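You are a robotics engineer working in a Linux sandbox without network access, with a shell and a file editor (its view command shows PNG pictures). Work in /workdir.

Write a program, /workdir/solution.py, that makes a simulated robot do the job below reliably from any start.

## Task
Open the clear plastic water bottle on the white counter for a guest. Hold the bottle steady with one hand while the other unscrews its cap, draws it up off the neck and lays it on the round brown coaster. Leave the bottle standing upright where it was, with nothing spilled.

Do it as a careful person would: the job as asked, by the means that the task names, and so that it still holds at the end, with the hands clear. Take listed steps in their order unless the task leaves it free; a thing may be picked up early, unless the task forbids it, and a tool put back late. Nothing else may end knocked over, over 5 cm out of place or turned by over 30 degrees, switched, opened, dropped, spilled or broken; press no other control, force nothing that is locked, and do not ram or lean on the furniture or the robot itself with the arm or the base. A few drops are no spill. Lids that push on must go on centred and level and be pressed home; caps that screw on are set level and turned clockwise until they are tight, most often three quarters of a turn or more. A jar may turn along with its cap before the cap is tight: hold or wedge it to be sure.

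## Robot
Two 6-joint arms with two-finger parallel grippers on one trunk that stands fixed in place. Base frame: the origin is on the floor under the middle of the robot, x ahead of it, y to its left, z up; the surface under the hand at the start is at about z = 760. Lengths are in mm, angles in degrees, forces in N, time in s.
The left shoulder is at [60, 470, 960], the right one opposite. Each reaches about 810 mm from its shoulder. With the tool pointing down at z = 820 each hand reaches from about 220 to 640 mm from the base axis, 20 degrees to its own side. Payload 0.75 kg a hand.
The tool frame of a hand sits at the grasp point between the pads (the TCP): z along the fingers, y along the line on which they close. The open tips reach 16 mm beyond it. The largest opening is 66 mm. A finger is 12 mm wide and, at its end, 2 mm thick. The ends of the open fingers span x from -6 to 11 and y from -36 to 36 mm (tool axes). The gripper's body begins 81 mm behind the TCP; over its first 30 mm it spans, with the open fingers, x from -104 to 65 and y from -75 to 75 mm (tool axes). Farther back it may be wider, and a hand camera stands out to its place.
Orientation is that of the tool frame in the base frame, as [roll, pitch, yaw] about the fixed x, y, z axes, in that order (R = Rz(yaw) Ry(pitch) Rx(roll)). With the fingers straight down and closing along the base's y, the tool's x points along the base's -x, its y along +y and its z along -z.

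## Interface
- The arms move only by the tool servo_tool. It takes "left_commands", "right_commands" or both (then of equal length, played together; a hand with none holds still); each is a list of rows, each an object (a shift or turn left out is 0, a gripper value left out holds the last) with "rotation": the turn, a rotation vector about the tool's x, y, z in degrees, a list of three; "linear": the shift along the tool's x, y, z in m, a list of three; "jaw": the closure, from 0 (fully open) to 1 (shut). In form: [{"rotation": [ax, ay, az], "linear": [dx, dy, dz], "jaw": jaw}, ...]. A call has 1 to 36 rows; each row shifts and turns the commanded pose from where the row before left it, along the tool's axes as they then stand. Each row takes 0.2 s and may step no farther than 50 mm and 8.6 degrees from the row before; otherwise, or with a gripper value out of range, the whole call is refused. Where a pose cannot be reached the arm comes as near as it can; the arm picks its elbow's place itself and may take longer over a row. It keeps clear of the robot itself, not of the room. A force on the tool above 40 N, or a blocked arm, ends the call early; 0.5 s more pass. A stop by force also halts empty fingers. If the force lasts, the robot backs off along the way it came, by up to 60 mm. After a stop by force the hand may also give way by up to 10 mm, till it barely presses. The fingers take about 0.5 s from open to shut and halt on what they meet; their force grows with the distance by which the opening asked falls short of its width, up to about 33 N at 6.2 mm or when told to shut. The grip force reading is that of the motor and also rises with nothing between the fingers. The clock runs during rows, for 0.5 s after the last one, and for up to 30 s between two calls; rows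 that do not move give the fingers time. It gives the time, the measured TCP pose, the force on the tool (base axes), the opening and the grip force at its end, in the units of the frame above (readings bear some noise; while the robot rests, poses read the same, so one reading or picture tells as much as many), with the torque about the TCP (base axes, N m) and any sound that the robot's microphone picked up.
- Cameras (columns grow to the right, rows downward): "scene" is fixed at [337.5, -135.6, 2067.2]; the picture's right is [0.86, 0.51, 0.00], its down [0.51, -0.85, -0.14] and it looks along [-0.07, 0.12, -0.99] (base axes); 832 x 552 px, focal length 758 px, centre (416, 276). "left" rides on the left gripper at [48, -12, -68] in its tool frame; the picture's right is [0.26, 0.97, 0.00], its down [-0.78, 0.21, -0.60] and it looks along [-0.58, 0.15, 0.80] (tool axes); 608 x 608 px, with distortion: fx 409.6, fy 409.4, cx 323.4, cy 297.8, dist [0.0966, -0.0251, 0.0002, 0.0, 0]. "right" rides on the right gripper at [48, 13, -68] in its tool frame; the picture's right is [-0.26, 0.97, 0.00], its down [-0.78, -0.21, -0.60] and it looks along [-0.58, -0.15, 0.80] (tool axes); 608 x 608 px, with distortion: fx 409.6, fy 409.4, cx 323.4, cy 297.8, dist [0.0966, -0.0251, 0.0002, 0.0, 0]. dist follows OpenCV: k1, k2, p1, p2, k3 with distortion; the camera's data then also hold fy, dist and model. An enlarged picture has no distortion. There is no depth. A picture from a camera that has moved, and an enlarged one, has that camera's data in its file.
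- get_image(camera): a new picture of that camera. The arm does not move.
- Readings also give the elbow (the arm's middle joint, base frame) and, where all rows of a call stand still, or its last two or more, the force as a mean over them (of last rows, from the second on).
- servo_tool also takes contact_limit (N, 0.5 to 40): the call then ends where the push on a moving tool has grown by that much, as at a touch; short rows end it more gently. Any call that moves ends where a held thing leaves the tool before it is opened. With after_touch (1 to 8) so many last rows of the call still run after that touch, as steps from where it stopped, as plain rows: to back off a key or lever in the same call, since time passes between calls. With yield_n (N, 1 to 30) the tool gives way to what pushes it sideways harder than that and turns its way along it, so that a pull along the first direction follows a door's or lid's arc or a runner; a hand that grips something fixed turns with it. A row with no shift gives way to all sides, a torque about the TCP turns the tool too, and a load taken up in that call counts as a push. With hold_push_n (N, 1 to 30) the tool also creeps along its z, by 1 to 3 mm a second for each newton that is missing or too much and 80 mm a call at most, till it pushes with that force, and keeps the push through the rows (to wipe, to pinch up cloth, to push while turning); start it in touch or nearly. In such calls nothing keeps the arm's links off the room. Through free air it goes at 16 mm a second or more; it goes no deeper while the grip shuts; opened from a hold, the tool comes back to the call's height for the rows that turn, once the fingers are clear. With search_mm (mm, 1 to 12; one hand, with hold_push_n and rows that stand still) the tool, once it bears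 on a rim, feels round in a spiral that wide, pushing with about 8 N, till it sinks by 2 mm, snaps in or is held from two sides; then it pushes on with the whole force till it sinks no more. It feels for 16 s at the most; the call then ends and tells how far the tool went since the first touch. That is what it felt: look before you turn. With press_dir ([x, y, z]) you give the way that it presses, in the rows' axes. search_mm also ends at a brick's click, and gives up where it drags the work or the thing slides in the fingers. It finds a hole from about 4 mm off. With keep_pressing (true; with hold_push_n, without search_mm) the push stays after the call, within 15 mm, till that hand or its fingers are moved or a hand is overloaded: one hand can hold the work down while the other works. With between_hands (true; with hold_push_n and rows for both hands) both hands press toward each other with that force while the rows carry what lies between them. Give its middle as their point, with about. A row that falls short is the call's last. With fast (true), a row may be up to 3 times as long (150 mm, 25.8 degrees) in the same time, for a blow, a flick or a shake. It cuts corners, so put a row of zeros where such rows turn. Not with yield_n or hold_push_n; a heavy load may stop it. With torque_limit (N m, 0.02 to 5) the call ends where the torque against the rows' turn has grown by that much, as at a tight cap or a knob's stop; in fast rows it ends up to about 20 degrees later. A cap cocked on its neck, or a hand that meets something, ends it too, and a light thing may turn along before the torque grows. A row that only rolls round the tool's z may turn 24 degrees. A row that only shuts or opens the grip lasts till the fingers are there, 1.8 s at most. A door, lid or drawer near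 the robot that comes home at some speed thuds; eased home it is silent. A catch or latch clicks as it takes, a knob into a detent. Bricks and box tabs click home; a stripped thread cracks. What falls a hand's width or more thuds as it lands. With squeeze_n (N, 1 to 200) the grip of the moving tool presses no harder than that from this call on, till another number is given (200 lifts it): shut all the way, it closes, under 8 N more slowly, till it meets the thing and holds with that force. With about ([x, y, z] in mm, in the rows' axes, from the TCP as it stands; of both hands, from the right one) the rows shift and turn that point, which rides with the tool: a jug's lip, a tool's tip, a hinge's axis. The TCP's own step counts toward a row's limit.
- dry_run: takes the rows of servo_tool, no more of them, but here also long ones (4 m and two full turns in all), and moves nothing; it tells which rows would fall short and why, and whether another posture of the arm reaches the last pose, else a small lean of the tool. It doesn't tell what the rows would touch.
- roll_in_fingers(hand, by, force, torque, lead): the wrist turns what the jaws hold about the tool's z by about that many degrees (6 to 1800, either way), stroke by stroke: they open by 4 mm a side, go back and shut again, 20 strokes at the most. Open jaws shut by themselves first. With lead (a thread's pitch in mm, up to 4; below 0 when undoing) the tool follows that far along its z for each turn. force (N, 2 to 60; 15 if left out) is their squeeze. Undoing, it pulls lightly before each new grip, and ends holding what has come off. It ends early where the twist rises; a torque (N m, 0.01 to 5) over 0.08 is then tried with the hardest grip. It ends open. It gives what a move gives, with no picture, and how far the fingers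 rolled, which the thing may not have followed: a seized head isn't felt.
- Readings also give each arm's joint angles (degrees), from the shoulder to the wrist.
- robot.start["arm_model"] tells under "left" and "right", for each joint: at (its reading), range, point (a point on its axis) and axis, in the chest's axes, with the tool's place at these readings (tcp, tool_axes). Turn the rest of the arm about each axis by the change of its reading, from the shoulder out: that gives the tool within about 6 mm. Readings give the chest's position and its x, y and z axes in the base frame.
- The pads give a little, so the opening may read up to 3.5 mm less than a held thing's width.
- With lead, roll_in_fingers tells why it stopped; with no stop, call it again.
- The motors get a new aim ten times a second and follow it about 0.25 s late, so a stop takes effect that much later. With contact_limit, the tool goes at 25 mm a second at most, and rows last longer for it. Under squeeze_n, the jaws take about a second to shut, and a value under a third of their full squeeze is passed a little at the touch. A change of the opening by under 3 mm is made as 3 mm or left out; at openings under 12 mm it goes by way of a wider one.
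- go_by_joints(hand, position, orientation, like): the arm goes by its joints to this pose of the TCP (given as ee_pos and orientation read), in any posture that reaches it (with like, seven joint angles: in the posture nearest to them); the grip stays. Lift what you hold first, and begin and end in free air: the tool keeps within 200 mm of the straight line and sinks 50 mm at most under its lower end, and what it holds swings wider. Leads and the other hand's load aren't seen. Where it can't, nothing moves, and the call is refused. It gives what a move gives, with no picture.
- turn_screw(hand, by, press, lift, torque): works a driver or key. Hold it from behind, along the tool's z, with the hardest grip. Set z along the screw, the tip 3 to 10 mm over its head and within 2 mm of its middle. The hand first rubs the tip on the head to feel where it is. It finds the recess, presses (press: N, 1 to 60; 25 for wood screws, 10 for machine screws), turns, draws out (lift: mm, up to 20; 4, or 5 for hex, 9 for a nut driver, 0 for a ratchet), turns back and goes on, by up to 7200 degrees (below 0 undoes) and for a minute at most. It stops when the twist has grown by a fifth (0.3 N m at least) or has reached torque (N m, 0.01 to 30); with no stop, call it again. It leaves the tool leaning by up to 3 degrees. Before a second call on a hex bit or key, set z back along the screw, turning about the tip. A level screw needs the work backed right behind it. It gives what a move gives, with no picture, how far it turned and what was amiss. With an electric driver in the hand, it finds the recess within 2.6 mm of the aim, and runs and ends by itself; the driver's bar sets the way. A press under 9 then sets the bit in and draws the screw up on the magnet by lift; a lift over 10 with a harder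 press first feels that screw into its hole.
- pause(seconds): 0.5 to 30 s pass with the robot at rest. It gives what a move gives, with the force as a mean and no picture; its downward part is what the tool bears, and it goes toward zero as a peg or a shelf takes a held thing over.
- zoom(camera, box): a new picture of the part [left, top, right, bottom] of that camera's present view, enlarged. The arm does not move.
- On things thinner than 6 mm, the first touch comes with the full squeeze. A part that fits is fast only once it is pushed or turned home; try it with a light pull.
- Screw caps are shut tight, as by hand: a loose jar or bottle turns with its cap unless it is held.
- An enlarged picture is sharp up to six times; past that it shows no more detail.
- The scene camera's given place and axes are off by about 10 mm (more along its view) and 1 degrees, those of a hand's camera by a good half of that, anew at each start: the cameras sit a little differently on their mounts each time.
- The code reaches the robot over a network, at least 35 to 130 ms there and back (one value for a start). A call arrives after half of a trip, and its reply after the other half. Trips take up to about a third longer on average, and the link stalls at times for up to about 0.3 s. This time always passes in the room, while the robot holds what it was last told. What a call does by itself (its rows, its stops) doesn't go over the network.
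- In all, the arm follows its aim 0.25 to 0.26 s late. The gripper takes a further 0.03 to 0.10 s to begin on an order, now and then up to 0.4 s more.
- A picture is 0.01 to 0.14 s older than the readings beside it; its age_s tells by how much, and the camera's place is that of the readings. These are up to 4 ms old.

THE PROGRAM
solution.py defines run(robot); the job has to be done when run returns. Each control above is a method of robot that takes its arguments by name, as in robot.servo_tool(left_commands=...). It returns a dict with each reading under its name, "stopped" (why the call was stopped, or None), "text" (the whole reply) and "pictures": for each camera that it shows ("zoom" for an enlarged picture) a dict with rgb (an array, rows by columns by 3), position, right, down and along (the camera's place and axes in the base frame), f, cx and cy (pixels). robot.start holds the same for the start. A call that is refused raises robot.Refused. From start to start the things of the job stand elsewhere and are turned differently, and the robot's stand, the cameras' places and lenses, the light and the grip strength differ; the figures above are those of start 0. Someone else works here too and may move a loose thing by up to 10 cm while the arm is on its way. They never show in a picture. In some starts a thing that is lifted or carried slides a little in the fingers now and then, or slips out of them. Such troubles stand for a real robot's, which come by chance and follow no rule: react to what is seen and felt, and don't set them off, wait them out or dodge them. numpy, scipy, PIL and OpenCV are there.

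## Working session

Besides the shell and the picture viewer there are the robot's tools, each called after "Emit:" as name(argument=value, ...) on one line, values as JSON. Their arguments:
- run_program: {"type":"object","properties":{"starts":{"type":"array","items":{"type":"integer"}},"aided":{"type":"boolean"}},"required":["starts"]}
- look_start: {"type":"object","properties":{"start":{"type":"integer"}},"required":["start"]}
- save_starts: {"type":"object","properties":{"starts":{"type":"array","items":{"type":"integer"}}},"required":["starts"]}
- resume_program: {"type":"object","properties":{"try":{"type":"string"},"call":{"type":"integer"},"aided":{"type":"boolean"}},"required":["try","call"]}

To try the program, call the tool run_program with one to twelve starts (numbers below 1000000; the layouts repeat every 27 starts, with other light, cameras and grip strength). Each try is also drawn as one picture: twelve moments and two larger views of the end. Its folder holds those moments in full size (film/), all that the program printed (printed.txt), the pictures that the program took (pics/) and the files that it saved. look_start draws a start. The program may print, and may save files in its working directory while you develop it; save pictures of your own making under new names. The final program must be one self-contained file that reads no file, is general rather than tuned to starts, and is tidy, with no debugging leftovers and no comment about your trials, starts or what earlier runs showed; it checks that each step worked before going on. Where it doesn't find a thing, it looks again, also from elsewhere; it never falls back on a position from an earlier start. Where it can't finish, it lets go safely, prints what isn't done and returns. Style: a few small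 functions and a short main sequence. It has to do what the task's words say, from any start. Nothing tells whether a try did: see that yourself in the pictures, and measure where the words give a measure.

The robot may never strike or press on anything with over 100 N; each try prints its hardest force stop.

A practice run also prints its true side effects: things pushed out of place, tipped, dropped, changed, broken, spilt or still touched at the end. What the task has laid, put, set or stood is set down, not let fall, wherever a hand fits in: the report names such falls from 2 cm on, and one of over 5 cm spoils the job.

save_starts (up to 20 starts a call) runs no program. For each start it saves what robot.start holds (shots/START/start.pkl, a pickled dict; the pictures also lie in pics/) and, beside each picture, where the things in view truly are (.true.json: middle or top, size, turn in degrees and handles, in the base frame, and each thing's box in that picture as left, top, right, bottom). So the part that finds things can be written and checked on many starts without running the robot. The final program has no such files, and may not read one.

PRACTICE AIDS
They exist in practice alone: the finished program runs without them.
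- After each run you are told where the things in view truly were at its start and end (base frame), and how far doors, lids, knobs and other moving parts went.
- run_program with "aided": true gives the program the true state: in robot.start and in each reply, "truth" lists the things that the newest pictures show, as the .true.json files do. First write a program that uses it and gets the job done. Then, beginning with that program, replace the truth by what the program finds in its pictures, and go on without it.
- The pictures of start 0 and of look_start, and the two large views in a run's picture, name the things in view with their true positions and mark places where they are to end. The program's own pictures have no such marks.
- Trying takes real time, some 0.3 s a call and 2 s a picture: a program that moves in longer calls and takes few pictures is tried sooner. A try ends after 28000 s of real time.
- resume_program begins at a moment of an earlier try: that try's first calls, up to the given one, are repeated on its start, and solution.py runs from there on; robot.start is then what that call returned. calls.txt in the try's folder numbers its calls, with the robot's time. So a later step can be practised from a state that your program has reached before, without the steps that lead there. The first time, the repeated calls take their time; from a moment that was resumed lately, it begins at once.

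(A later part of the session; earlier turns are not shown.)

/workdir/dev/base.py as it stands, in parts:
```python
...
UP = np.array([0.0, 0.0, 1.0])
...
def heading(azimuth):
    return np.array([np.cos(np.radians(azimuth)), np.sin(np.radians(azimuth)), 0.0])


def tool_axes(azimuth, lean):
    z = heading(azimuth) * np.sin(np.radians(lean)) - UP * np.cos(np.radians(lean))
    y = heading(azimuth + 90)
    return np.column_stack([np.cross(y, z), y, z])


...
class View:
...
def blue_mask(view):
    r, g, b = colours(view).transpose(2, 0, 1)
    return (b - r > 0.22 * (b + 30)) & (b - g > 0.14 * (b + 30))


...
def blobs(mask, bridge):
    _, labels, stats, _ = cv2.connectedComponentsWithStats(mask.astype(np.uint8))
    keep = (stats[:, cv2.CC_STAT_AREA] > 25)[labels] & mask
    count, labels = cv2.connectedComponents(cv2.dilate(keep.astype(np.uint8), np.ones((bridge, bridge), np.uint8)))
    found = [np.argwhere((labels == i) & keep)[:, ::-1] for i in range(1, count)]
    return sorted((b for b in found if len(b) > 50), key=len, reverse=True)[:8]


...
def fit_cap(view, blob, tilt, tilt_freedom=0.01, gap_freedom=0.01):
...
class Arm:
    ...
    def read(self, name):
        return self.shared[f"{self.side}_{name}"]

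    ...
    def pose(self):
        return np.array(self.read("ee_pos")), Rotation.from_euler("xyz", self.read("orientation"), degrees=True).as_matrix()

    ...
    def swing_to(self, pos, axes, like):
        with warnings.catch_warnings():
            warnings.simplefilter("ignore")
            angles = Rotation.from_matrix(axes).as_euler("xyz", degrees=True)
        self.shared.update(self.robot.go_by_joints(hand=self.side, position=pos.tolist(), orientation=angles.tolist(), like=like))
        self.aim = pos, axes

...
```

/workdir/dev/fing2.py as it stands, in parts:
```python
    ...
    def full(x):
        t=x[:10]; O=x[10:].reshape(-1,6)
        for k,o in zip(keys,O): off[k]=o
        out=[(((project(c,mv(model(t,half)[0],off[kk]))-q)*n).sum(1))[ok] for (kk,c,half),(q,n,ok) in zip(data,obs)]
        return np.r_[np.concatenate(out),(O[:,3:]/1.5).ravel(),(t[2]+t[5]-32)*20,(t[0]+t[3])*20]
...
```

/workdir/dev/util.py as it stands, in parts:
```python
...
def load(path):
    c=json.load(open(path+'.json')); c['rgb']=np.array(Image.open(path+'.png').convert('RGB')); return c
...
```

```bash
cd /workdir; grep -v get_i runs/008_start15/log.txt | cut -c1-220 | head -150; ls runs/008_start15 runs/008_start15/pics
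```

```text
1 go_by left t=4 p=[ 397.6   99.  1023.6] F=[ 6 -7 -1] Tz=0.22 o=66.0 g=0.1 | w [452  -6 866] y-144 t0 | l [452  -6 970] y-144 t0 
2 servo lx3 t=5 p=[412.   69.9 976.4] F=[-8  8  5] Tz=0.02 o=66.0 g=0.0 | w [452  -6 866] y-144 t0 | l [452  -6 970] y-144 t0 
   # cap left [436.9 -13.7 994.7] tilt [-2.7 -0.5] gap -0.0 e 0.0024
4 servo lx8 t=8 p=[418.9  19.8 942.9] F=[-8 10  6] Tz=-0.16 o=66.0 g=0.0 | w [452  -6 866] y-144 t0 | l [452  -6 970] y-144 t0 
   # cap left [434.9  -6.5 989.4] tilt [-2.7 -0.5] gap 0.0 e 0.0044
   # miss [ 5.9  1.4 32.8]
6 servo lx5 t=10 p=[436.   -9.1 936.5] F=[-9 10  4] Tz=-0.13 o=66.0 g=0.1 | w [452  -6 866] y-144 t0 | l [452  -6 970] y-144 t0 
   # cap left [435.4  -6.5 987.1] tilt [-2.7 -0.5] gap 0.0 e 0.0045
   # miss [ 0.3 -0.1 -0.3]
8 servo lx2 jaw=1.00 t=11 p=[437.1 -10.  937. ] F=[-7 10  4] Tz=-0.13 o=43.9 g=33.4 | w [452  -6 867] y-144 t0 | l [452  -6 970] y-144 t0 
9 servo rx8 t=13 p=[ 399.7  -23.6 1042.7] F=[0 2 6] Tz=-0.1 o=66.0 g=0.1 | w [452  -6 867] y-144 t0 | l [452  -7 970] y-144 t0 
   # cap right [453.9  -1.1 975.8] tilt [5.7 1.7] gap -0.0 e 0.003
11 servo rx3 t=15 p=[434.3 -11.8 996.6] F=[-4 -4  3] Tz=-0.15 o=66.0 g=0.1 | w [452  -7 867] y-144 t0 | l [452  -7 970] y-144 t0 
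   # cap right [455.1  -4.8 978.6] tilt [5.2 1.3] gap -0.0 e 0.0031
   # lag [-1.8 -0.6  2.3]
13 servo rx5 t=16 p=[441.3 -18.  975.7] F=[12 16  0] Tz=0.01 o=66.0 g=0.1 | w [452  -7 867] y-144 t0 | l [453  -7 970] y-144 t0 
   # cap right [458.6  -5.8 984.1] tilt [6.1 1.8] gap 0.0 e 0.0029
   # lag [ -0.1   1.6 -17.8]
15 servo rx5 t=18 p=[448.3 -25.6 994.1] F=[-14 -10  -2] Tz=-0.14 o=66.0 g=0.1 | w [452  -7 867] y-144 t0 | l [453  -7 970] y-144 t0 
   # cap right [459.8  -4.8 985.9] tilt [4.4 3.1] gap 0.0 e 0.0057
   # lag [-1.6 -0.6  1.5]
17 servo rx5 t=20 p=[458.9 -27.2 993.3] F=[-16 -10  -4] Tz=-0.19 o=66.0 g=0.1 | w [452  -7 867] y-144 t0 | l [453  -7 970] y-144 t0 
   # cap right [457.9  -4.2 988. ] tilt [3.8 4.8] gap -0.0 e 0.0059
   # lag [-0.9 -0.9  1.3]
19 servo rx13 t=24 p=[ 435.5  -16.3 1003.3] F=[ -9 -16  -4] Tz=0.13 o=66.0 g=0.0 | w [452  -7 867] y-144 t0 | l [453  -8 970] y-144 t0 
20 servo rx4 t=25 p=[448.4  -9.5 984. ] F=[-10 -14  -1] Tz=-0.18 o=66.0 g=0.0 | w [452  -7 867] y-144 t0 | l [453  -8 970] y-144 t0 
   # cap right [454.9  -6.5 980.3] tilt [5.2 1.3] gap -0.3 e 0.0023
   # miss [-0.   0.1  2.2]
22 servo rx6 t=27 p=[448.2  -9.1 985.7] F=[-10 -14  -1] Tz=-0.22 o=66.0 g=0.0 | w [452  -7 867] y-144 t0 | l [453  -8 970] y-144 t0 
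   # cap right [454.9  -6.2 980.2] tilt [5.2 1.3] gap -0.3 e 0.0031
   # miss [ 0.2 -0.1  0.4]
24 servo rx2 jaw=1.00 t=28 p=[448.9  -8.3 985.9] F=[-12 -17   1] Tz=0.15 o=30.7 g=32.4 | w [453  -7 867] y-144 t0 | l [453  -8 970] y-144 t1 
25 servo rx21 t=33 p=[457.2 -11.6 993.1] F=[-21 -13  -4] Tz=-0.28 o=30.7 g=33.0 | w [450  -9 867] y-143 t1 | l [453  -9 971] y-67 t2 
27 servo rx2 jaw=0.00 t=35 p=[458.7 -12.7 994.5] F=[-13  -9  -3] Tz=-0.21 o=65.5 g=0.0 | w [450  -9 867] y-143 t1 | l [453  -9 971] y-67 t1 
28 servo rx1 t=36 p=[464.5 -27.3 992.8] F=[18 13 -1] Tz=-0.24 o=65.5 g=0.0 | w [450  -9 867] y-143 t1 | l [452  -9 971] y-67 t1 
29 servo rx13 t=39 p=[ 435.3  -16.6 1006.4] F=[ -9 -16  -3] Tz=0.14 o=65.5 g=0.1 | w [450  -9 867] y-143 t1 | l [452  -9 971] y-67 t1 
30 servo rx4 t=40 p=[447.1  -9.2 986.2] F=[-11 -14  -2] Tz=-0.27 o=65.5 g=0.0 | w [450  -9 867] y-143 t1 | l [452  -9 971] y-67 t1 
   # cap right [453.4  -8.  981.3] tilt [5.2 1.3] gap 0.1 e 0.0029
   # miss [-0.2 -1.7  1. ]
32 servo rx6 t=42 p=[447.4 -11.1 988.5] F=[-12 -15  -1] Tz=-0.23 o=65.5 g=0.1 | w [450  -9 867] y-143 t1 | l [452  -9 971] y-67 t1 
   # cap right [453.9  -7.7 981.2] tilt [5.2 1.3] gap 0.2 e 0.0031
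   # miss [-0.1  0.5 -1.5]
34 servo rx2 jaw=1.00 t=44 p=[448.  -10.  988.7] F=[-5 -7  3] Tz=-0.18 o=30.7 g=32.9 | w [450  -9 867] y-143 t1 | l [452  -9 971] y-67 t1 
35 servo rx21 t=48 p=[456.3 -12.8 995.8] F=[-19 -11  -6] Tz=-0.32 o=30.7 g=33.1 | w [450  -9 867] y-143 t1 | l [452 -10 972] y9 t2 
37 servo rx2 jaw=0.00 t=50 p=[457.5 -13.8 997.7] F=[-19 -13  -4] Tz=-0.2 o=65.5 g=0.1 | w [450  -9 867] y-143 t1 | l [452 -10 972] y10 t1 
38 servo rx1 t=50 p=[463.8 -28.2 996.2] F=[17 14  0] Tz=-0.25 o=65.5 g=0.0 | w [450 -10 867] y-143 t1 | l [452 -10 972] y10 t1 
39 servo rx13 t=54 p=[ 435.3  -17.9 1006.9] F=[ -8 -17  -4] Tz=0.14 o=65.5 g=0.0 | w [450 -10 867] y-143 t1 | l [452 -10 972] y10 t1 
40 servo rx4 t=55 p=[447.3  -9.8 986.6] F=[-10 -13  -2] Tz=-0.26 o=65.5 g=0.0 | w [450 -10 867] y-143 t1 | l [452 -10 972] y10 t1 
   # cap right [453.4  -8.5 982.3] tilt [5.2 1.3] gap 1.1 e 0.0028
   # miss [-0.4 -1.6  1.6]
42 servo rx6 t=57 p=[447.2 -11.5 989.3] F=[-12 -15  -1] Tz=-0.21 o=65.5 g=0.1 | w [450 -10 867] y-143 t1 | l [452 -10 972] y10 t1 
   # cap right [453.5  -8.2 982.1] tilt [5.2 1.3] gap 1.2 e 0.0029
   # miss [-0.2  0.4 -1.3]
44 servo rx2 jaw=1.00 t=59 p=[447.8 -10.7 989.3] F=[-10 -17   1] Tz=0.17 o=30.4 g=33.0 | w [450  -9 867] y-143 t1 | l [452 -10 972] y10 t1 
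45 servo rx21 t=64 p=[455.8 -13.4 996.6] F=[-20 -11  -3] Tz=-0.3 o=30.4 g=32.9 | w [449 -10 867] y-143 t1 | l [451 -10 973] y86 t2 
47 servo rx2 jaw=0.00 t=65 p=[457.  -14.2 998.9] F=[-19 -13  -4] Tz=-0.22 o=65.5 g=0.0 | w [449 -10 867] y-143 t1 | l [451 -10 973] y87 t1 
48 servo rx2 t=66 p=[463.6 -29.6 997.9] F=[17 13  0] Tz=-0.27 o=65.5 g=0.2 | w [449 -10 867] y-143 t1 | l [451 -10 973] y87 t1 
49 servo rx13 t=70 p=[ 434.5  -19.1 1007.3] F=[ -8 -16  -3] Tz=0.14 o=65.5 g=0.1 | w [449 -10 867] y-143 t1 | l [451 -10 973] y87 t1 
50 servo rx4 t=71 p=[446.3 -10.8 988.6] F=[-10 -14  -1] Tz=-0.26 o=65.5 g=0.0 | w [449 -10 867] y-143 t1 | l [451 -10 973] y87 t1 
   # cap right [453.1  -8.7 983. ] tilt [5.2 1.3] gap 2.1 e 0.0028
   # miss [ 0.2 -0.8  0.2]
52 servo rx2 jaw=1.00 t=73 p=[447.4 -10.5 988.5] F=[-6 -6  2] Tz=-0.19 o=30.7 g=33.3 | w [449 -10 867] y-143 t1 | l [452 -10 973] y87 t1 
53 servo rx21 t=78 p=[ 456.   -14.7 1001.7] F=[-18 -13  -3] Tz=-0.28 o=30.7 g=33.5 | w [447 -12 867] y-143 t1 | l [452 -12 980] y163 t2 
55 servo rx2 jaw=0.00 t=79 p=[ 456.7  -14.6 1000. ] F=[-19 -13  -4] Tz=-0.28 o=65.5 g=0.1 | w [447 -11 867] y-143 t1 | l [450 -12 973] y163 t1 
56 servo rx2 t=80 p=[461.5 -30.  998.4] F=[ 3  4 -5] Tz=-0.27 o=65.5 g=0.1 | w [448 -11 867] y-143 t1 | l [450 -11 973] y163 t1 
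57 servo rx13 t=83 p=[ 434.   -19.7 1008.4] F=[ -9 -16  -4] Tz=0.15 o=65.5 g=0.0 | w [448 -11 867] y-143 t1 | l [450 -11 973] y163 t1 
58 servo rx4 t=85 p=[446.7 -11.5 989.2] F=[-11 -14  -1] Tz=-0.26 o=65.5 g=0.0 | w [448 -11 867] y-143 t1 | l [450 -11 973] y163 t1 
   # cap right [451.3  -9.7 984. ] tilt [5.2 1.3] gap 2.4 e 0.0026
   # miss [-1.9 -1.1  0.7]
60 servo rx6 t=87 p=[444.7 -13.5 989.6] F=[-11 -14  -1] Tz=-0.22 o=65.5 g=0.1 | w [448 -11 867] y-143 t1 | l [450 -11 973] y163 t1 
   # cap right [452.   -9.5 983.2] tilt [5.2 1.3] gap 2.6 e 0.0029
   # miss [ 0.8  1.1 -0.5]
62 servo rx2 jaw=1.00 t=89 p=[445.8 -12.  989.9] F=[-7 -7  2] Tz=-0.18 o=30.7 g=32.5 | w [448 -11 867] y-143 t1 | l [451 -11 973] y163 t1 
63 servo rx21 t=94 p=[ 454.5  -14.6 1002.6] F=[-18 -13  -3] Tz=-0.23 o=30.7 g=32.6 | w [448 -10 867] y-133 t1 | l [450  -9 980] y-144 t1 
65 servo rx2 jaw=0.00 t=95 p=[ 455.5  -15.4 1002.5] F=[-7 -4  0] Tz=-0.08 o=65.5 g=0.1 | w [448 -10 867] y-133 t1 | l [449  -9 973] y-148 t1 
66 servo rx2 t=96 p=[ 461.4  -29.8 1000.5] F=[18 14  1] Tz=-0.25 o=65.5 g=0.1 | w [448 -10 867] y-133 t1 | l [449  -9 973] y-148 t1 
67 servo rx13 t=99 p=[ 432.9  -19.4 1008.5] F=[ -9 -16  -3] Tz=0.15 o=65.5 g=0.1 | w [448  -9 867] y-133 t1 | l [449  -9 973] y-148 t1 
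68 servo rx4 t=100 p=[445.6 -11.9 989.2] F=[-11 -14  -2] Tz=-0.24 o=65.5 g=0.1 | w [448  -9 867] y-133 t1 | l [449  -9 973] y-148 t1 
   # cap right [451.2  -7.4 983.3] tilt [5.2 1.3] gap 2.9 e 0.0036
   # miss [-0.9  1.5 -0. ]
70 servo rx2 jaw=1.00 t=102 p=[445.5 -10.2 989.5] F=[-11 -15   0] Tz=0.13 o=30.4 g=32.6 | w [448  -9 867] y-133 t1 | l [449 -10 973] y-148 t1 
71 servo rx21 t=107 p=[ 453.8  -13.  1001.9] F=[-18 -13  -4] Tz=-0.26 o=30.4 g=32.8 | w [448 -12 867] y-111 t1 | l [450 -12 980] y-84 t2 
73 servo rx2 jaw=0.00 t=108 p=[ 454.2  -12.9 1001.5] F=[-18 -13  -3] Tz=-0.26 o=66.0 g=0.1 | w [448 -12 867] y-111 t1 | l [450 -13 973] y-83 t1 
74 servo rx1 t=109 p=[ 461.   -28.3 1000.1] F=[16 13  0] Tz=-0.27 o=66.0 g=0.1 | w [448 -12 867] y-111 t1 | l [450 -13 973] y-83 t1 
75 servo rx13 t=112 p=[ 432.6  -17.1 1009.5] F=[ -9 -16  -3] Tz=0.12 o=66.0 g=0.1 | w [448 -12 867] y-111 t1 | l [450 -13 973] y-83 t1 
76 servo rx4 t=114 p=[444.5 -10.3 989.4] F=[-10 -14  -1] Tz=-0.2 o=66.0 g=0.1 | w [449 -12 867] y-111 t1 | l [450 -13 973] y-83 t1 
   # cap right [451.7 -11.2 982.9] tilt [5.2 1.3] gap 2.8 e 0.0031
   # miss [ 0.7 -3.9 -0.6]
78 servo rx6 t=116 p=[445.2 -14.5 987.8] F=[-10 -14   0] Tz=-0.24 o=66.0 g=0.2 | w [449 -12 867] y-111 t1 | l [450 -13 973] y-83 t1 
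   # cap right [452.2 -11.3 983.1] tilt [5.2 1.3] gap 2.8 e 0.0033
   # miss [0.5 0.3 1.1]
80 servo rx2 jaw=1.00 t=117 p=[446.2 -13.4 988.5] F=[-11 -16   0] Tz=0.09 o=30.4 g=32.7 | w [449 -12 867] y-111 t1 | l [450 -13 973] y-83 t1 
81 servo rx21 t=122 p=[ 455.8  -16.9 1004.4] F=[-17 -12  -3] Tz=-0.28 o=30.2 g=32.9 | w [447 -11 867] y-97 t0 | l [452 -15 980] y-30 t1 
83 servo rx2 jaw=0.00 t=123 p=[ 455.1  -16.2 1002.3] F=[1 2 4] Tz=0.24 o=66.0 g=0.1 | w [447 -11 867] y-97 t0 | l [514 -71 766] y118 t180  heard: thud
84 servo rx1 t=124 p=[462.4 -31.8 999.7] F=[20 16  0] Tz=-0.23 o=66.0 g=0.0 | w [447 -11 867] y-97 t0 | l [514 -71 766] y118 t180 
85 servo rx13 t=128 p=[ 433.6  -21.5 1009.2] F=[ -9 -15  -4] Tz=0.12 o=66.0 g=0.1 | w [447 -11 867] y-97 t0 | l [514 -71 766] y118 t180 
86 servo rx4 t=129 p=[445.2 -13.1 990.3] F=[-11 -13  -2] Tz=-0.23 o=66.0 g=0.1 | w [448 -11 867] y-97 t0 | l [514 -71 766] y118 t180 
   # cap right [475.   -2.  955.9] tilt [5.2 1.3] gap -1.5 e 0.0702
runs/008_start15:
calls.txt
film
film.png
log.txt
pics
printed.txt
solution.py

runs/008_start15/pics:
000_left.json
000_left.png
000_right.json
000_right.png
000_scene.json
000_scene.png
004_left.json
004_left.png
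006_left.json
006_left.png
008_left.json
008_left.png
012_right.json
012_right.png
014_right.json
014_right.png
017_right.json
017_right.png
019_right.json
019_right.png
021_right.json
021_right.png
025_right.json
025_right.png
027_right.json
027_right.png
031_right.json
031_right.png
037_right.json
037_right.png
039_right.json
039_right.png
043_right.json
043_right.png
049_right.json
049_right.png
051_right.json
051_right.png
055_right.json
055_right.png
062_right.json
062_right.png
066_right.json
066_right.png
072_right.json
072_right.png
074_right.json
074_right.png
078_right.json
078_right.png
085_right.json
085_right.png
089_right.json
089_right.png
095_right.json
095_right.png
097_right.json
097_right.png
101_right.json
101_right.png
107_right.json
107_right.png
```

```bash
cd /workdir; cat dev/sheet.py; cat dev/util.py; cat runs/008_start15/printed.txt | tail -20; python dev/sheet.py 008_start15 400 4 '008_left*' '049_right*' '055_right*' '062_right*' '066_right*' '072_right*' '078_right*' '107_right*'
```

```text
import sys,glob
from PIL import Image, ImageDraw
run,size,cols=sys.argv[1],int(sys.argv[2]),int(sys.argv[3])
fs=[f for k in sys.argv[4:] for f in sorted(glob.glob(f'runs/{run}/pics/{k}.png'))]
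W=Image.new('RGB',(cols*size,-(-len(fs)//cols)*size))
for i,f in enumerate(fs):
    im=Image.open(f).convert('RGB'); im.thumbnail((size,size)); ImageDraw.Draw(im).text((3,3),f.split('/')[-1],fill=(255,255,0)); W.paste(im,(i%cols*size,i//cols*size))
W.save('/tmp/a.png')
import json,pickle,glob
from PIL import Image
np.set_printoptions(precision=1, suppress=True, linewidth=160)
def load(path):
    c=json.load(open(path+'.json')); c['rgb']=np.array(Image.open(path+'.png').convert('RGB')); return c
def outline(v,m):
    im=v.rgb.copy(); cs,_=cv2.findContours(m.astype(np.uint8),cv2.RETR_LIST,1); cv2.drawContours(im,cs,-1,(255,255,0),1); return im
bad fit
```

View /tmp/a.png

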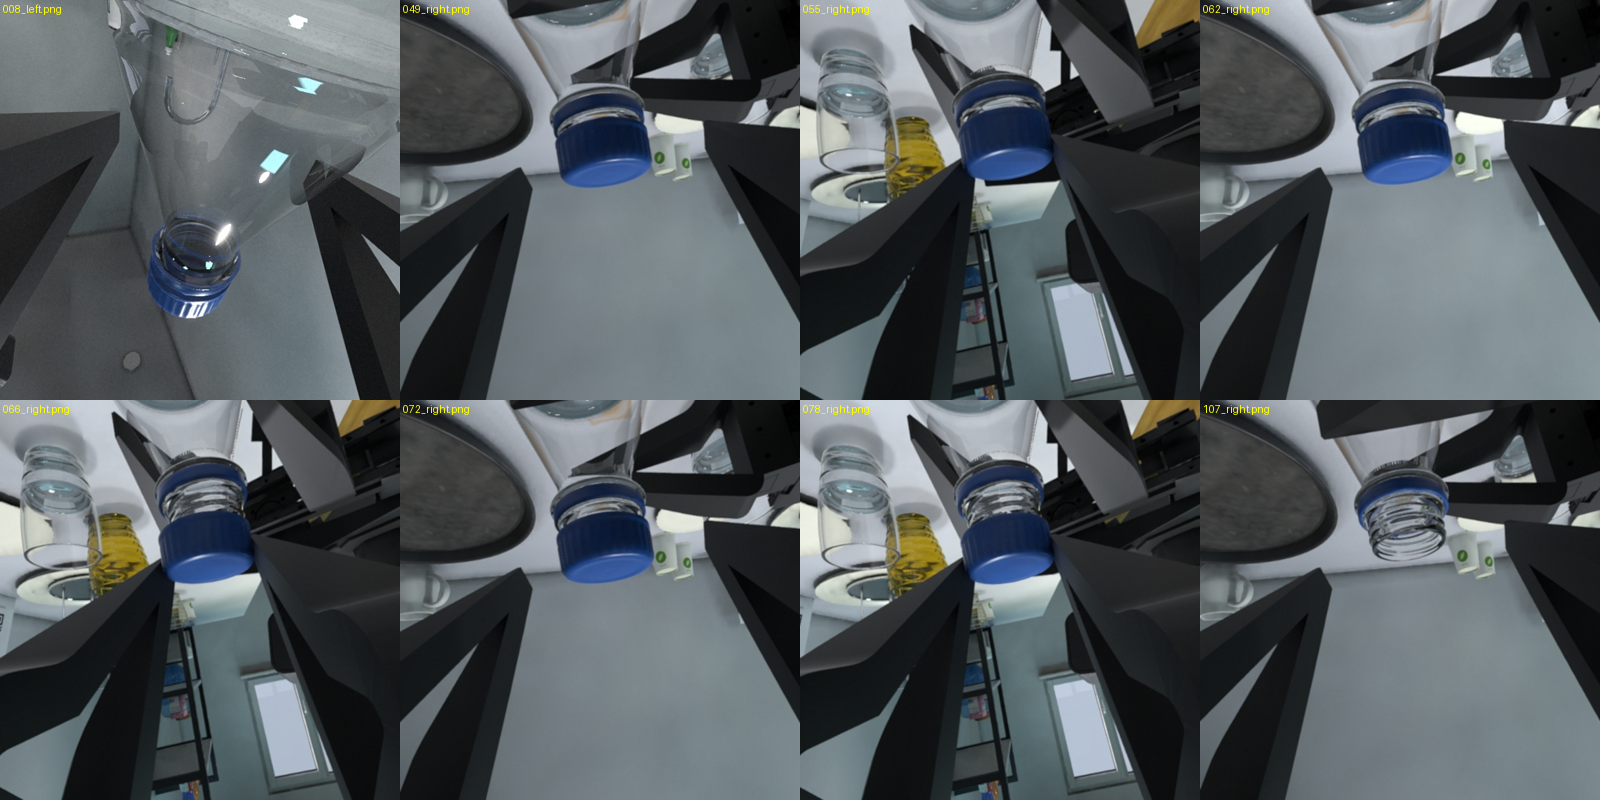

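```bash
cd /workdir; cat > /tmp/t1.py <<'E'
exec(open('dev/base.py').read()); exec(open('dev/util.py').read())
for n in '031 043 055 066 078 089 101 107'.split():
    try: v=View(load(f'runs/008_start15/pics/{n}_right'))
    except Exception as e: print(n,'none'); continue
    for b in blobs(blue_mask(v),41)[:3]:
        x,e=fit_cap(v,b,np.array([4,4.]),10,30); print(n,len(b),x,e.round(4))
for s in range(27):
    T={t['name']:t for t in json.load(open(f'shots/{s}/pics/000_scene.true.json'))} if isinstance(json.load(open(f'shots/{s}/pics/000_scene.true.json')),list) else None
    if T is None:
        print(json.load(open(f'shots/{s}/pics/000_scene.true.json')).keys()); break
    st=pickle.load(open(f'shots/{s}/start.pkl','rb'))
    c=np.array(T['lid']['centre']); k=[t for n,t in T.items() if 'coaster' in n]
    k=np.array(k[0]['centre']) if k else np.full(3,np.nan)
    def pb(p,y):
        d=p[:2]-[60,y]; return f"{np.hypot(*d):4.0f}@{np.degrees(np.arctan2(d[1],d[0])):4.0f}"
    print(s,c[:2].round(),k[:2].round(),'L',pb(c,470),pb(k,470),'R',pb(c,-470),pb(k,-470),'sep',np.hypot(*(k-c)[:2]).round(), np.round(st['left_ee_pos']),np.round(st['right_ee_pos']))
E
python /tmp/t1.py
```

```text
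031 16117 [457.2  -4.2 985.1   4.8   4.1   0.8] 0.0055
031 685 [ 566.8  316.1 1066.7   -0.9  -29.6   -1.5] 0.0352
043 16297 [456.6  -5.4 986.    5.4   4.2   1.5] 0.0061
043 749 [ 560.4  294.1 1066.    -0.9  -29.6   -1.5] 0.0337
043 75 [ 748.6  877.4 1438.    26.3   11.2   -1.5] 0.032
055 16220 [455.4  -6.6 986.9   6.1   3.6   2.1] 0.0059
055 717 [ 562.6  303.9 1067.8   -0.9  -29.5   -1.5] 0.0343
055 71 [ 751.2  889.4 1443.7   26.4   11.4   -1.5] 0.0354
066 15969 [456.4 -10.1 993.   12.5   9.6   8.1] 0.0106
066 928 [ 547.5  249.3 1063.6   -1.6  -31.8   -1.5] 0.0293
066 203 [ 716.5  770.4 1407.    26.9   11.1   -1.5] 0.0311
078 15228 [454.   -8.9 994.5   8.7   5.1   7.9] 0.0088
078 884 [ 546.8  250.2 1064.6   -1.2  -30.8   -1.5] 0.0304
078 196 [ 712.6  758.2 1399.7   26.8   11.3   -1.5] 0.029
089 16993 [453.7  -8.7 994.8   6.    3.7  11. ] 0.006
089 789 [ 559.1  294.3 1071.7   -1.1  -29.3   -1.5] 0.033
089 140 [ 743.3  861.1 1441.2   26.6   11.3   -1.5] 0.027
101 16856 [456.3 -13.9 991.4  21.   12.5   6.1] 0.0163
101 876 [ 551.6  261.4 1068.4   -1.3  -30.3   -1.5] 0.03
101 245 [ 711.3  750.1 1402.7   26.8   10.8   -1.5] 0.0256
107 2932 [474.4  -1.4 953.6   2.   28.5  -1.5] 0.0416
dict_keys(['time_s', 'things'])
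```

```bash
cd /workdir; cat dev/lib.py | head -80; python - <<'E'
import pickle
st=pickle.load(open('shots/0/start.pkl','rb'))
print(st.keys()); print(st['arm_model']['right']); print(st['text'][:1500])
E
```

```text
import numpy as np, cv2, pickle
from scipy.spatial.transform import Rotation as Rot
np.set_printoptions(precision=1, suppress=True, linewidth=160)

def frame(az, lean):
    a, t = np.radians([az, lean])
    z = np.array([np.sin(t)*np.cos(a), np.sin(t)*np.sin(a), -np.cos(t)])
    y = np.array([-np.sin(a), np.cos(a), 0.])
    return np.column_stack([np.cross(y, z), y, z])

def pose(r, h):
    return np.array(r[h+'_ee_pos'], float), Rot.from_euler('xyz', r[h+'_orientation'], degrees=True).as_matrix()

def fk(m, q):
    p, R = np.array(m['tcp']), np.array(m['tool_axes']).T
    for i in range(6, -1, -1):
        T = Rot.from_rotvec(np.array(m['axis'][i])*np.radians(q[i]-m['at'][i])).as_matrix()
        p, R = m['point'][i] + T@(p-m['point'][i]), T@R
    return p+[0, 0, 960], R

def ik(m, p, R, q0):
    from scipy.optimize import least_squares
    def res(q):
        pp, RR = fk(m, q)
        return np.r_[pp-p, 200*Rot.from_matrix(RR@R.T).as_rotvec(), q[2]]
    s = least_squares(res, q0)
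    return s.x, np.abs(s.fun).max()

def rows_between(p0, R0, p1, R1, step=25, turn=6, jaw=None):
    rv = Rot.from_matrix(R0.T@R1).as_rotvec()
    n = int(max(1, np.ceil(np.linalg.norm(p1-p0)/step), np.ceil(np.degrees(np.linalg.norm(rv))/turn)))
    out = []
    for i in range(n):
        Ri = R0@Rot.from_rotvec(rv*i/n).as_matrix()
        row = dict(linear=list(map(float, Ri.T@(p1-p0)/n/1000)), rotation=list(map(float, np.degrees(rv)/n)))
        if jaw is not None: row['jaw'] = jaw
        out.append(row)
    return out

def show(tag, r, h, p=None, R=None):
    pp, RR = pose(r, h)
    s = f"{tag:10s} t={r['time']:.1f} {h[0]} p={pp}"
    if p is not None:
        s += f" err={pp-p} rot={np.degrees(Rot.from_matrix(RR@R.T).as_rotvec())}"
    s += f" F={r[h+'_wrist_force']} T={r[h+'_torque']} o={r[h+'_opening']} g={r[h+'_finger_force']} {r['stopped'] or ''}"
    print(s)

def euler(R):
    return [float(v) for v in Rot.from_matrix(R).as_euler('xyz', degrees=True)]

def project(c, P):
    A = np.array([c['right'], c['down'], c['along']]); d = (np.asarray(P, float)-c['position'])@A.T
    u = d[..., :2]/d[..., 2:]
    k1, k2 = c.get('dist', (0, 0))[:2]
    r2 = np.minimum((u**2).sum(-1, keepdims=True), 2)
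    return u*(1+k1*r2+k2*r2**2)*[c['f'], c.get('fy', c['f'])]+[c['cx'], c['cy']]
dict_keys(['stopped', 'text', 'time', 'left_ee_pos', 'left_orientation', 'left_wrist_force', 'left_torque', 'left_opening', 'left_finger_force', 'left_joint angles', 'left_elbow', 'right_ee_pos', 'right_orientation', 'right_wrist_force', 'right_torque', 'right_opening', 'right_finger_force', 'right_joint angles', 'right_elbow', 'chest position', 'chest axes', 'pictures', 'arm_model'])
{'at': [60.42, 16.96, 0.0, 63.67, -0.03, 100.1, 60.4], 'range': [[-175.0, 175.0], [-104.0, 70.0], [0.0, 0.0], [2.0, 178.0], [-175.0, 175.0], [-105.0, 126.0], [-175.0, 175.0]], 'point': [[60.0, -470.0, -48.1], [60.0, -470.0, 0.0], [60.0, -470.0, 0.0], [131.3, -344.4, 269.6], [228.7, -172.8, 302.2], [277.4, -87.0, 318.5], [276.8, -88.1, 213.7]], 'axis': [[0.0, 0.0, 1.0], [-0.8696, 0.4937, 0.0], [0.0, 0.0, 0.0], [-0.8696, 0.4937, 0.0], [0.4871, 0.858, 0.1629], [-0.8696, 0.4937, -0.0005], [-0.0058, -0.0112, -0.9999]], 'slides': [False, False, False, False, False, False, False], 'tcp': [276.4, -89.2, 118.7], 'tool_axes': [[-1.0, 0.0006, 0.005], [0.0006, 0.9999, -0.0112], [-0.005, -0.0112, -0.9999]]}
time: 0.0
left_ee_pos: [260.0, 129.2, 1078.7]
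left_orientation: [179.3, -0.4, -180.0]
left_wrist_force: [-0.1, -0.4, 0.1]
left_torque: [-0.05, 0.0, -0.03]
left_opening: 66.0
left_finger_force: 0.0
left_joint angles: [59.6, 7.7, 0.0, 76.7, 0.0, 96.4, 59.5]
left_elbow: [110.1, 383.9, 1248.9]
right_ee_pos: [276.6, -89.3, 1078.8]
right_orientation: [-179.4, -0.3, -180.0]
right_wrist_force: [-0.2, -0.2, 0.0]
right_torque: [0.05, 0.02, -0.01]
right_opening: 66.0
right_finger_force: 0.0
right_joint angles: [60.4, 17.0, 0.0, 63.7, 0.0, 100.1, 60.4]
right_elbow: [130.9, -344.0, 1230.0]
chest position: [-0.0, 0.1, 960.1]
chest axes: [[1.0, 0.0, 0.0], [0.0, 1.0, 0.0], [0.0, 0.0, 1.0]]
```

```bash
cd /workdir; cat > /tmp/t1.py <<'E'
exec(open('dev/base.py').read()); exec(open('dev/util.py').read())
out={}
for s in range(40):
    T={}
    for cam in ('left','right','scene'):
        T.update({t['name']:t for t in json.load(open(f'shots/{s}/pics/000_{cam}.true.json'))['things']})
    st=pickle.load(open(f'shots/{s}/start.pkl','rb'))
    c=np.array(T['lid']['centre']); k=[t for n,t in T.items() if 'coaster' in n]
    k=np.array(k[0]['centre']) if k else np.full(3,np.nan)
    out[s]=dict(cap=c,coaster=k,things=T)
    def pb(p,y):
        d=p[:2]-[60,y]; return f"{np.hypot(*d):4.0f}@{np.degrees(np.arctan2(d[1],d[0])):4.0f}"
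    if s<27: print(s,c[:2].round(),k[:2].round(),'L',pb(c,470),pb(k,470),'R',pb(c,-470),pb(k,-470),'sep',np.hypot(*(k-c)[:2]).round(), np.round(st['left_ee_pos']),np.round(st['right_ee_pos']))
pickle.dump(out,open('dev/truth.pkl','wb'))
print({n:(t['centre'],t['size']) for n,t in out[0]['things'].items()})
E
python /tmp/t1.py
```

```text
0 [331.  37.] [ 374. -167.] L  511@ -58  710@ -64 R  575@  62  436@  44 sep 208.0 [ 260.  129. 1079.] [ 277.  -89. 1079.]
1 [466.  -2.] [345. -54.] L  623@ -49  596@ -61 R  620@  49  504@  56 sep 132.0 [ 265.  119. 1079.] [ 262. -125. 1080.]
2 [372. 156.] [ 420. -250.] L  443@ -45  805@ -63 R  699@  64  422@  31 sep 409.0 [ 337.  369. 1081.] [ 289.  -19. 1078.]
3 [357. -34.] [ 440. -337.] L  585@ -59  892@ -65 R  528@  56  403@  19 sep 314.0 [ 284.   60. 1078.] [ 265. -118. 1079.]
4 [573.   3.] [ 626. -141.] L  694@ -42  833@ -47 R  698@  43  655@  30 sep 153.0 [ 264.  120. 1080.] [ 270. -106. 1080.]
5 [438. -63.] [ 388. -186.] L  653@ -55  733@ -63 R  555@  47  434@  41 sep 133.0 [ 275.   93. 1079.] [ 300. -189. 1128.]
6 [302. -38.] [ 434. -160.] L  563@ -65  733@ -59 R  495@  61  486@  40 sep 180.0 [ 279.   82. 1079.] [ 350. -229. 1080.]
7 [406. -85.] [ 486. -207.] L  654@ -58  800@ -58 R  518@  48  501@  32 sep 146.0 [ 282.   66. 1078.] [ 272. -227. 1160.]
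8 [338.   7.] [ 338. -265.] L  540@ -59  786@ -69 R  552@  60  345@  36 sep 272.0 [ 315.  164. 1080.] [ 262. -124. 1079.]
9 [353. -25.] [ 369. -223.] L  575@ -59  759@ -66 R  533@  57  396@  39 sep 199.0 [ 272.  102. 1079.] [ 267. -114. 1107.]
10 [418. -76.] [ 312. -281.] L  653@ -57  792@ -71 R  532@  48  315@  37 sep 231.0 [ 284.   62. 1079.] [ 301. -186. 1126.]
11 [325. -21.] [ 474. -348.] L  558@ -62  917@ -63 R  521@  59  432@  16 sep 359.0 [ 280.   76. 1079.] [ 261. -127. 1079.]
12 [401.  10.] [ 353. -110.] L  573@ -53  650@ -63 R  589@  55  464@  51 sep 129.0 [ 316.  162. 1079.] [ 277.  -86. 1117.]
13 [340. 103.] [ 277. -113.] L  462@ -53  622@ -70 R  638@  64  418@  59 sep 225.0 [ 297.  295. 1156.] [ 286.  -50. 1102.]
14 [415. 138.] [ 282. -269.] L  486@ -43  772@ -73 R  704@  60  299@  42 sep 428.0 [ 294.  298. 1129.] [ 396. -469. 1037.]
15 [452.  -6.] [ 438. -180.] L  617@ -51  752@ -60 R  607@  50  476@  37 sep 175.0 [ 315.  162. 1079.] [ 261. -127. 1080.]
16 [412.  68.] [ 307. -259.] L  534@ -49  770@ -71 R  643@  57  325@  41 sep 343.0 [ 308.  175. 1122.] [ 286.  -51. 1078.]
17 [316. 182.] [438. 124.] L  385@ -48  512@ -42 R  700@  69  704@  58 sep 135.0 [ 311.  355. 1164.] [ 396. -469. 1036.]
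18 [490. -88.] [ 370. -163.] L  704@ -52  705@ -64 R  575@  42  436@  45 sep 142.0 [ 285.   56. 1078.] [ 344. -238. 1080.]
19 [393. 139.] [ 456. -200.] L  470@ -45  778@ -59 R  694@  61  479@  34 sep 345.0 [ 331.  256. 1102.] [ 396. -470. 1037.]
20 [399.  11.] [ 356. -231.] L  571@ -54  761@ -67 R  588@  55  380@  39 sep 246.0 [ 264.  120. 1079.] [ 274.  -94. 1079.]
21 [311. 126.] [350. -39.] L  426@ -54  586@ -60 R  647@  67  519@  56 sep 170.0 [ 410.  353. 1080.] [ 396. -471. 1037.]
22 [391.  65.] [357. -87.] L  523@ -51  631@ -62 R  629@  58  485@  52 sep 156.0 [ 368.  262. 1080.] [ 278.  -83. 1079.]
23 [388. -39.] [ 316. -212.] L  606@ -57  728@ -69 R  542@  53  363@  45 sep 187.0 [ 267.  113. 1079.] [ 266. -116. 1079.]
24 [470. -34.] [ 408. -356.] L  650@ -51  896@ -67 R  598@  47  366@  18 sep 328.0 [ 279.   78. 1079.] [ 318. -157. 1079.]
25 [393.  -6.] [ 521. -174.] L  581@ -55  792@ -54 R  571@  54  548@  33 sep 211.0 [ 276.   88. 1078.] [ 275.  -94. 1121.]
26 [437. -42.] [ 342. -220.] L  636@ -54  745@ -68 R  570@  49  377@  42 sep 202.0 [ 282.   65. 1078.] [ 316. -160. 1080.]
{'water bottle': ([331.0, 37.0, 866.0], [64.0, 64.0, 213.0]), 'coaster': ([374.0, -167.0, 763.0], [100.0, 100.0, 6.0]), 'lid': ([331.0, 37.0, 970.0], [32.0, 32.0, 13.0]), 'used clear glass': ([550.0, 230.0, 819.0], [74.0, 72.0, 118.0])}
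```

```bash
cd /workdir; ls runs/008_start15/film; cat dev/reach.py | head -40; ls runs
```

```text
00_0s.png
01_11s.png
02_24s.png
03_39s.png
04_54s.png
05_65s.png
06_71s.png
07_83s.png
08_95s.png
09_107s.png
10_122s.png
11_129s.png
import json,numpy as np
S={'L':np.array([60,470,960.]),'R':np.array([60,-470,960.])}
for i in range(27):
    t={x['name']:np.array(x['centre']) for x in json.load(open(f'shots/{i}/pics/000_scene.true.json'))['things']}
    o=f'{i:2d} b={t["lid"][:2]} c={t["coaster"][:2]} bc={np.linalg.norm(t["lid"][:2]-t["coaster"][:2]):.0f} '
    for h in 'LR':
        o+=f' {h}: cap {np.linalg.norm((t["lid"]-S[h])[:2]):.0f} coaster {np.linalg.norm((t["coaster"]-S[h])[:2]):.0f}'
    a=[np.degrees(np.arctan2(*(t['lid']-S[h])[1::-1])) for h in 'LR']
    print(o, 'az',np.round(a), round(a[1]-a[0]))
003_start1
004_start1
004_start15
004_start26
005_start26
006_start26
007_start15
008_start15
```

View /workdir/runs/008_start15/film.png

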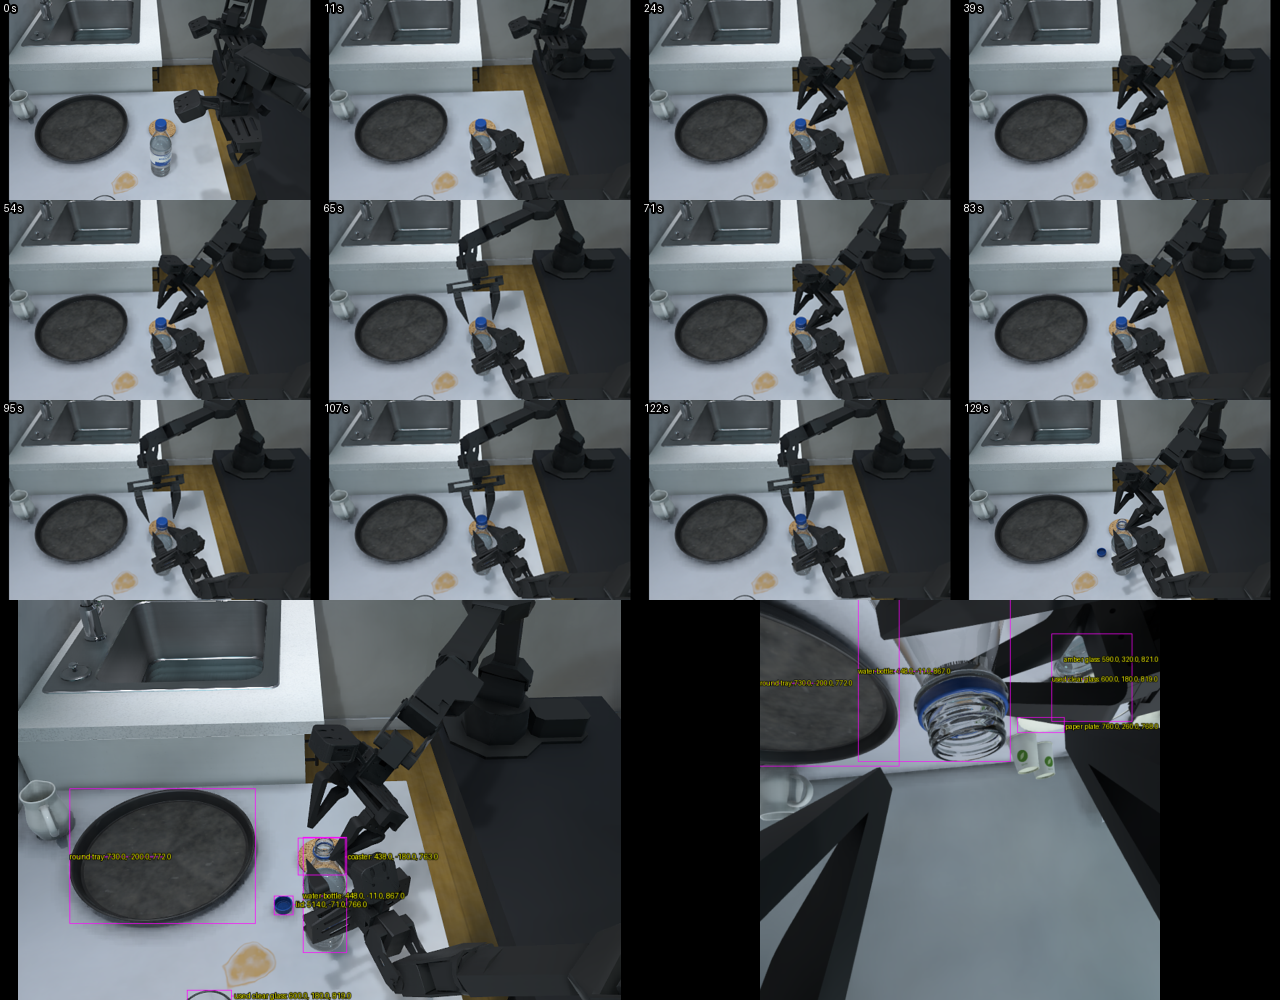

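```bash
cd /workdir; python - <<'E'
from PIL import Image
a=Image.open('runs/008_start15/film/05_65s.png'); b=Image.open('runs/008_start15/film/06_71s.png'); print(a.size)
W=Image.new('RGB',(1400,900))
for i,im in enumerate((a,b)):
    w,h=im.size; W.paste(im.crop((int(w*.38),int(h*.1),int(w*.78),int(h*.9))).resize((700,900),Image.LANCZOS).point(lambda v:min(255,int(255*(v/255)**.6))),(700*i,0))
W.save('/tmp/a.png')
import pickle
T=pickle.load(open('dev/truth.pkl','rb'))
import collections
S=collections.defaultdict(set)
for s,t in T.items():
    for n,x in t['things'].items():
        if n not in('lid','water bottle','coaster'): S[n].add((tuple(map(int,x['centre'])),tuple(map(int,x['size']))))
for n,v in S.items(): print(n,len(v),sorted(v)[:1],sorted(v)[-1:])
E
```

```text
(640, 400)
used clear glass 7 [((262, 516, 819), (74, 72, 118))] [((600, 230, 819), (74, 72, 118))]
amber glass 6 [((540, 320, 821), (92, 90, 122))] [((590, 370, 821), (92, 90, 122))]
paper plate 1 [((710, 260, 768), (176, 176, 16))] [((710, 260, 768), (176, 176, 16))]
```

View /tmp/a.png

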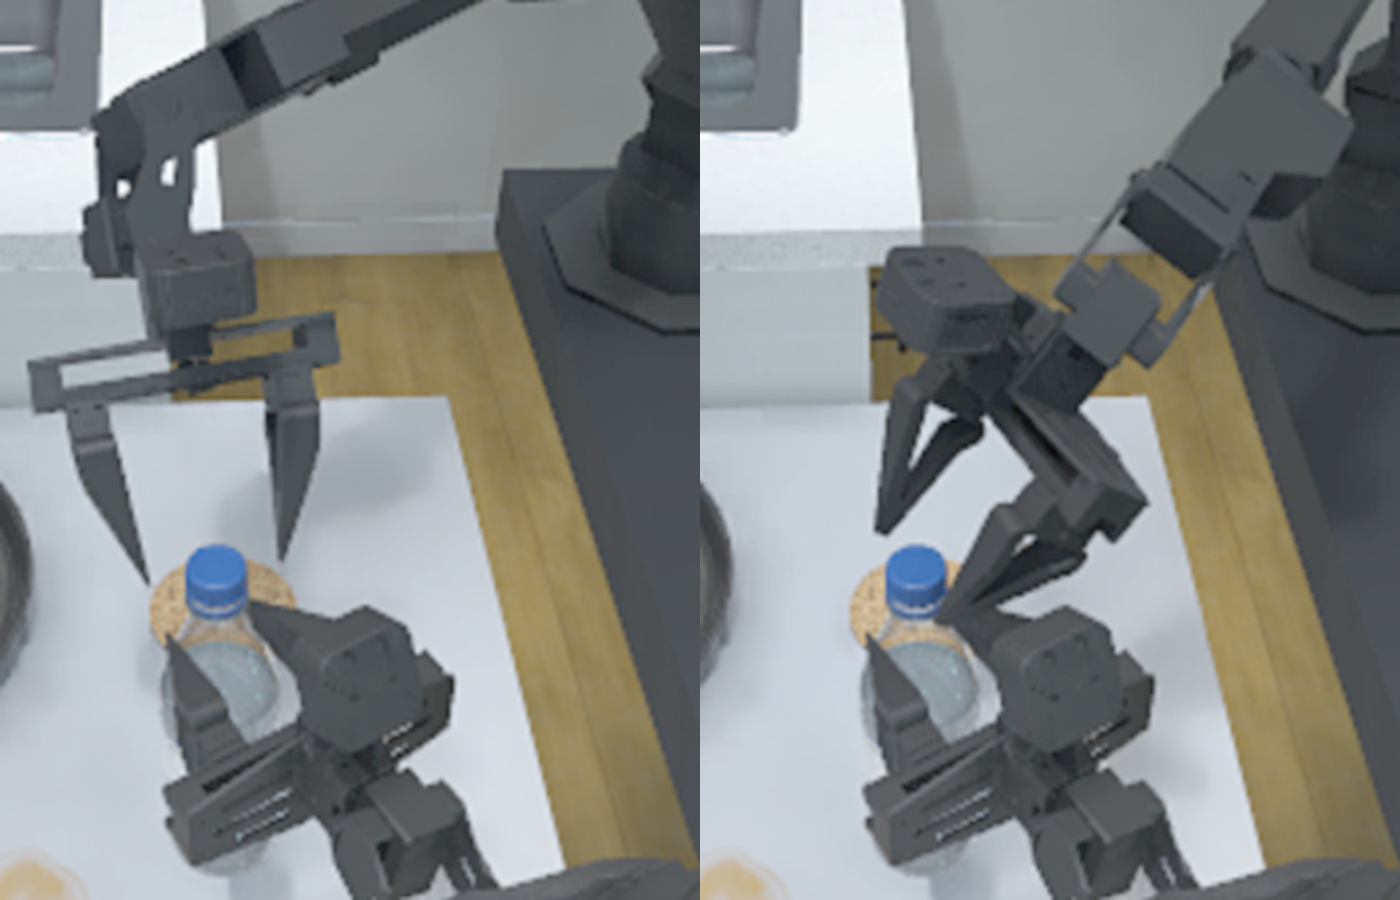

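```bash
cd /workdir; cat > dev/e4.py <<'E'


def run(robot):
    shared = dict(robot.start)
    h = Arm(robot, 'left', shared)
    S = h.shoulder.copy()
    h.swing_to(np.array([500, 470, 1060.]), tool_axes(0, 90), [0, 0, 0, 135, 0, -55, 0])
    print(h.pose[0], h.read('joint angles'))
    import re
    for z in (925, 970, 1080):
        for off in (0, -15, -30, 20):
            R = tool_axes(-45 + off, 90); R0 = tool_axes(0, 90)
            p0 = np.array([500, 470, 1060.])
            p1 = S + heading(-45) * 385 + UP * (z - 960) + R[:, 2] * 60
            rows = [dict(linear=(R0.T @ (p1 - p0) / 1000).tolist(), rotation=Rotation.from_matrix(R0.T @ R).as_rotvec(degrees=True).tolist())]
            rows += [dict(linear=[0, 0, -0.02])] * 10
            t = robot.dry_run(left_commands=rows)['text']
            print(z, off, ' '.join(l for l in t.split('\n') if not l.startswith(('time', 'left_', 'right_', 'chest')))[:330])
E
cat dev/base.py dev/e4.py > solution.py
```

```text
(no output)
```

Emit:
run_program(starts=[15])

```text
start 15: the program ran to its end; ended at 5 s after 13 calls; force stops 0; side effects: none; picture: runs/009_start15/film.png
truly, at the start (base frame, mm): water bottle middle [452.0, -6.0, 866.0], turned -144.0 degrees; coaster middle [438.0, -180.0, 763.0], turned 40.0 degrees; lid middle [452.0, -6.0, 970.0], turned -144.0 degrees; used clear glass middle [600.0, 180.0, 819.0], turned 0.0 degrees; amber glass middle [590.0, 320.0, 821.0], turned 20.0 degrees
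truly, at the end (base frame, mm): water bottle middle [452.0, -6.0, 866.0], turned -144.0 degrees; coaster middle [438.0, -180.0, 763.0], turned 40.0 degrees; lid middle [452.0, -6.0, 970.0], turned -144.0 degrees; amber glass middle [590.0, 320.0, 821.0], turned 20.0 degrees; chrome glass stand middle [760.0, 600.0, 898.0], turned 0.0 degrees; used clear glass middle [600.0, 180.0, 819.0], turned 0.0 degrees; round drip tray middle [760.0, 600.0, 769.0], turned 0.0 degrees; paper plate middle [760.0, 260.0, 768.0], turned 0.0 degrees
[ 502.6  468.8 1046.3] [0.0, -5.6, 0.0, 140.4, -0.5, -42.7, 0.3]
925 0 left hand would fall short: row 9, 10, 11 (row 9: the arm would meet the robot's body; short by 18.0 mm and 0.0 degrees; no clear posture reaches the last pose from here; it does with the tool turned by [0.0, 0.0, -30.0] degrees about the base axes)
925 -15 left hand would fall short: row 11 (row 11: the arm would meet the robot's body; short by 13.0 mm and 0.0 degrees; no clear posture reaches the last pose from here; it does with the tool turned by [0.0, 0.0, -15.0] degrees about the base axes)
925 -30 every row is in reach
925 20 every row is in reach
970 0 left hand would fall short: row 11 (row 11: joint 3 at its end (1 is at the shoulder); short by 23.0 mm and 0.0 degrees; no clear posture reaches the last pose from here; it does with the tool turned by [8.0, 7.0, -11.0] degrees about the base axes)
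970 -15 every row is in reach
970 -30 every row is in reach
970 20 every row is in reach
1080 0 every row is in reach
1080 -15 every row is in reach
1080 -30 every row is in reach
1080 20 every row is in reach
```

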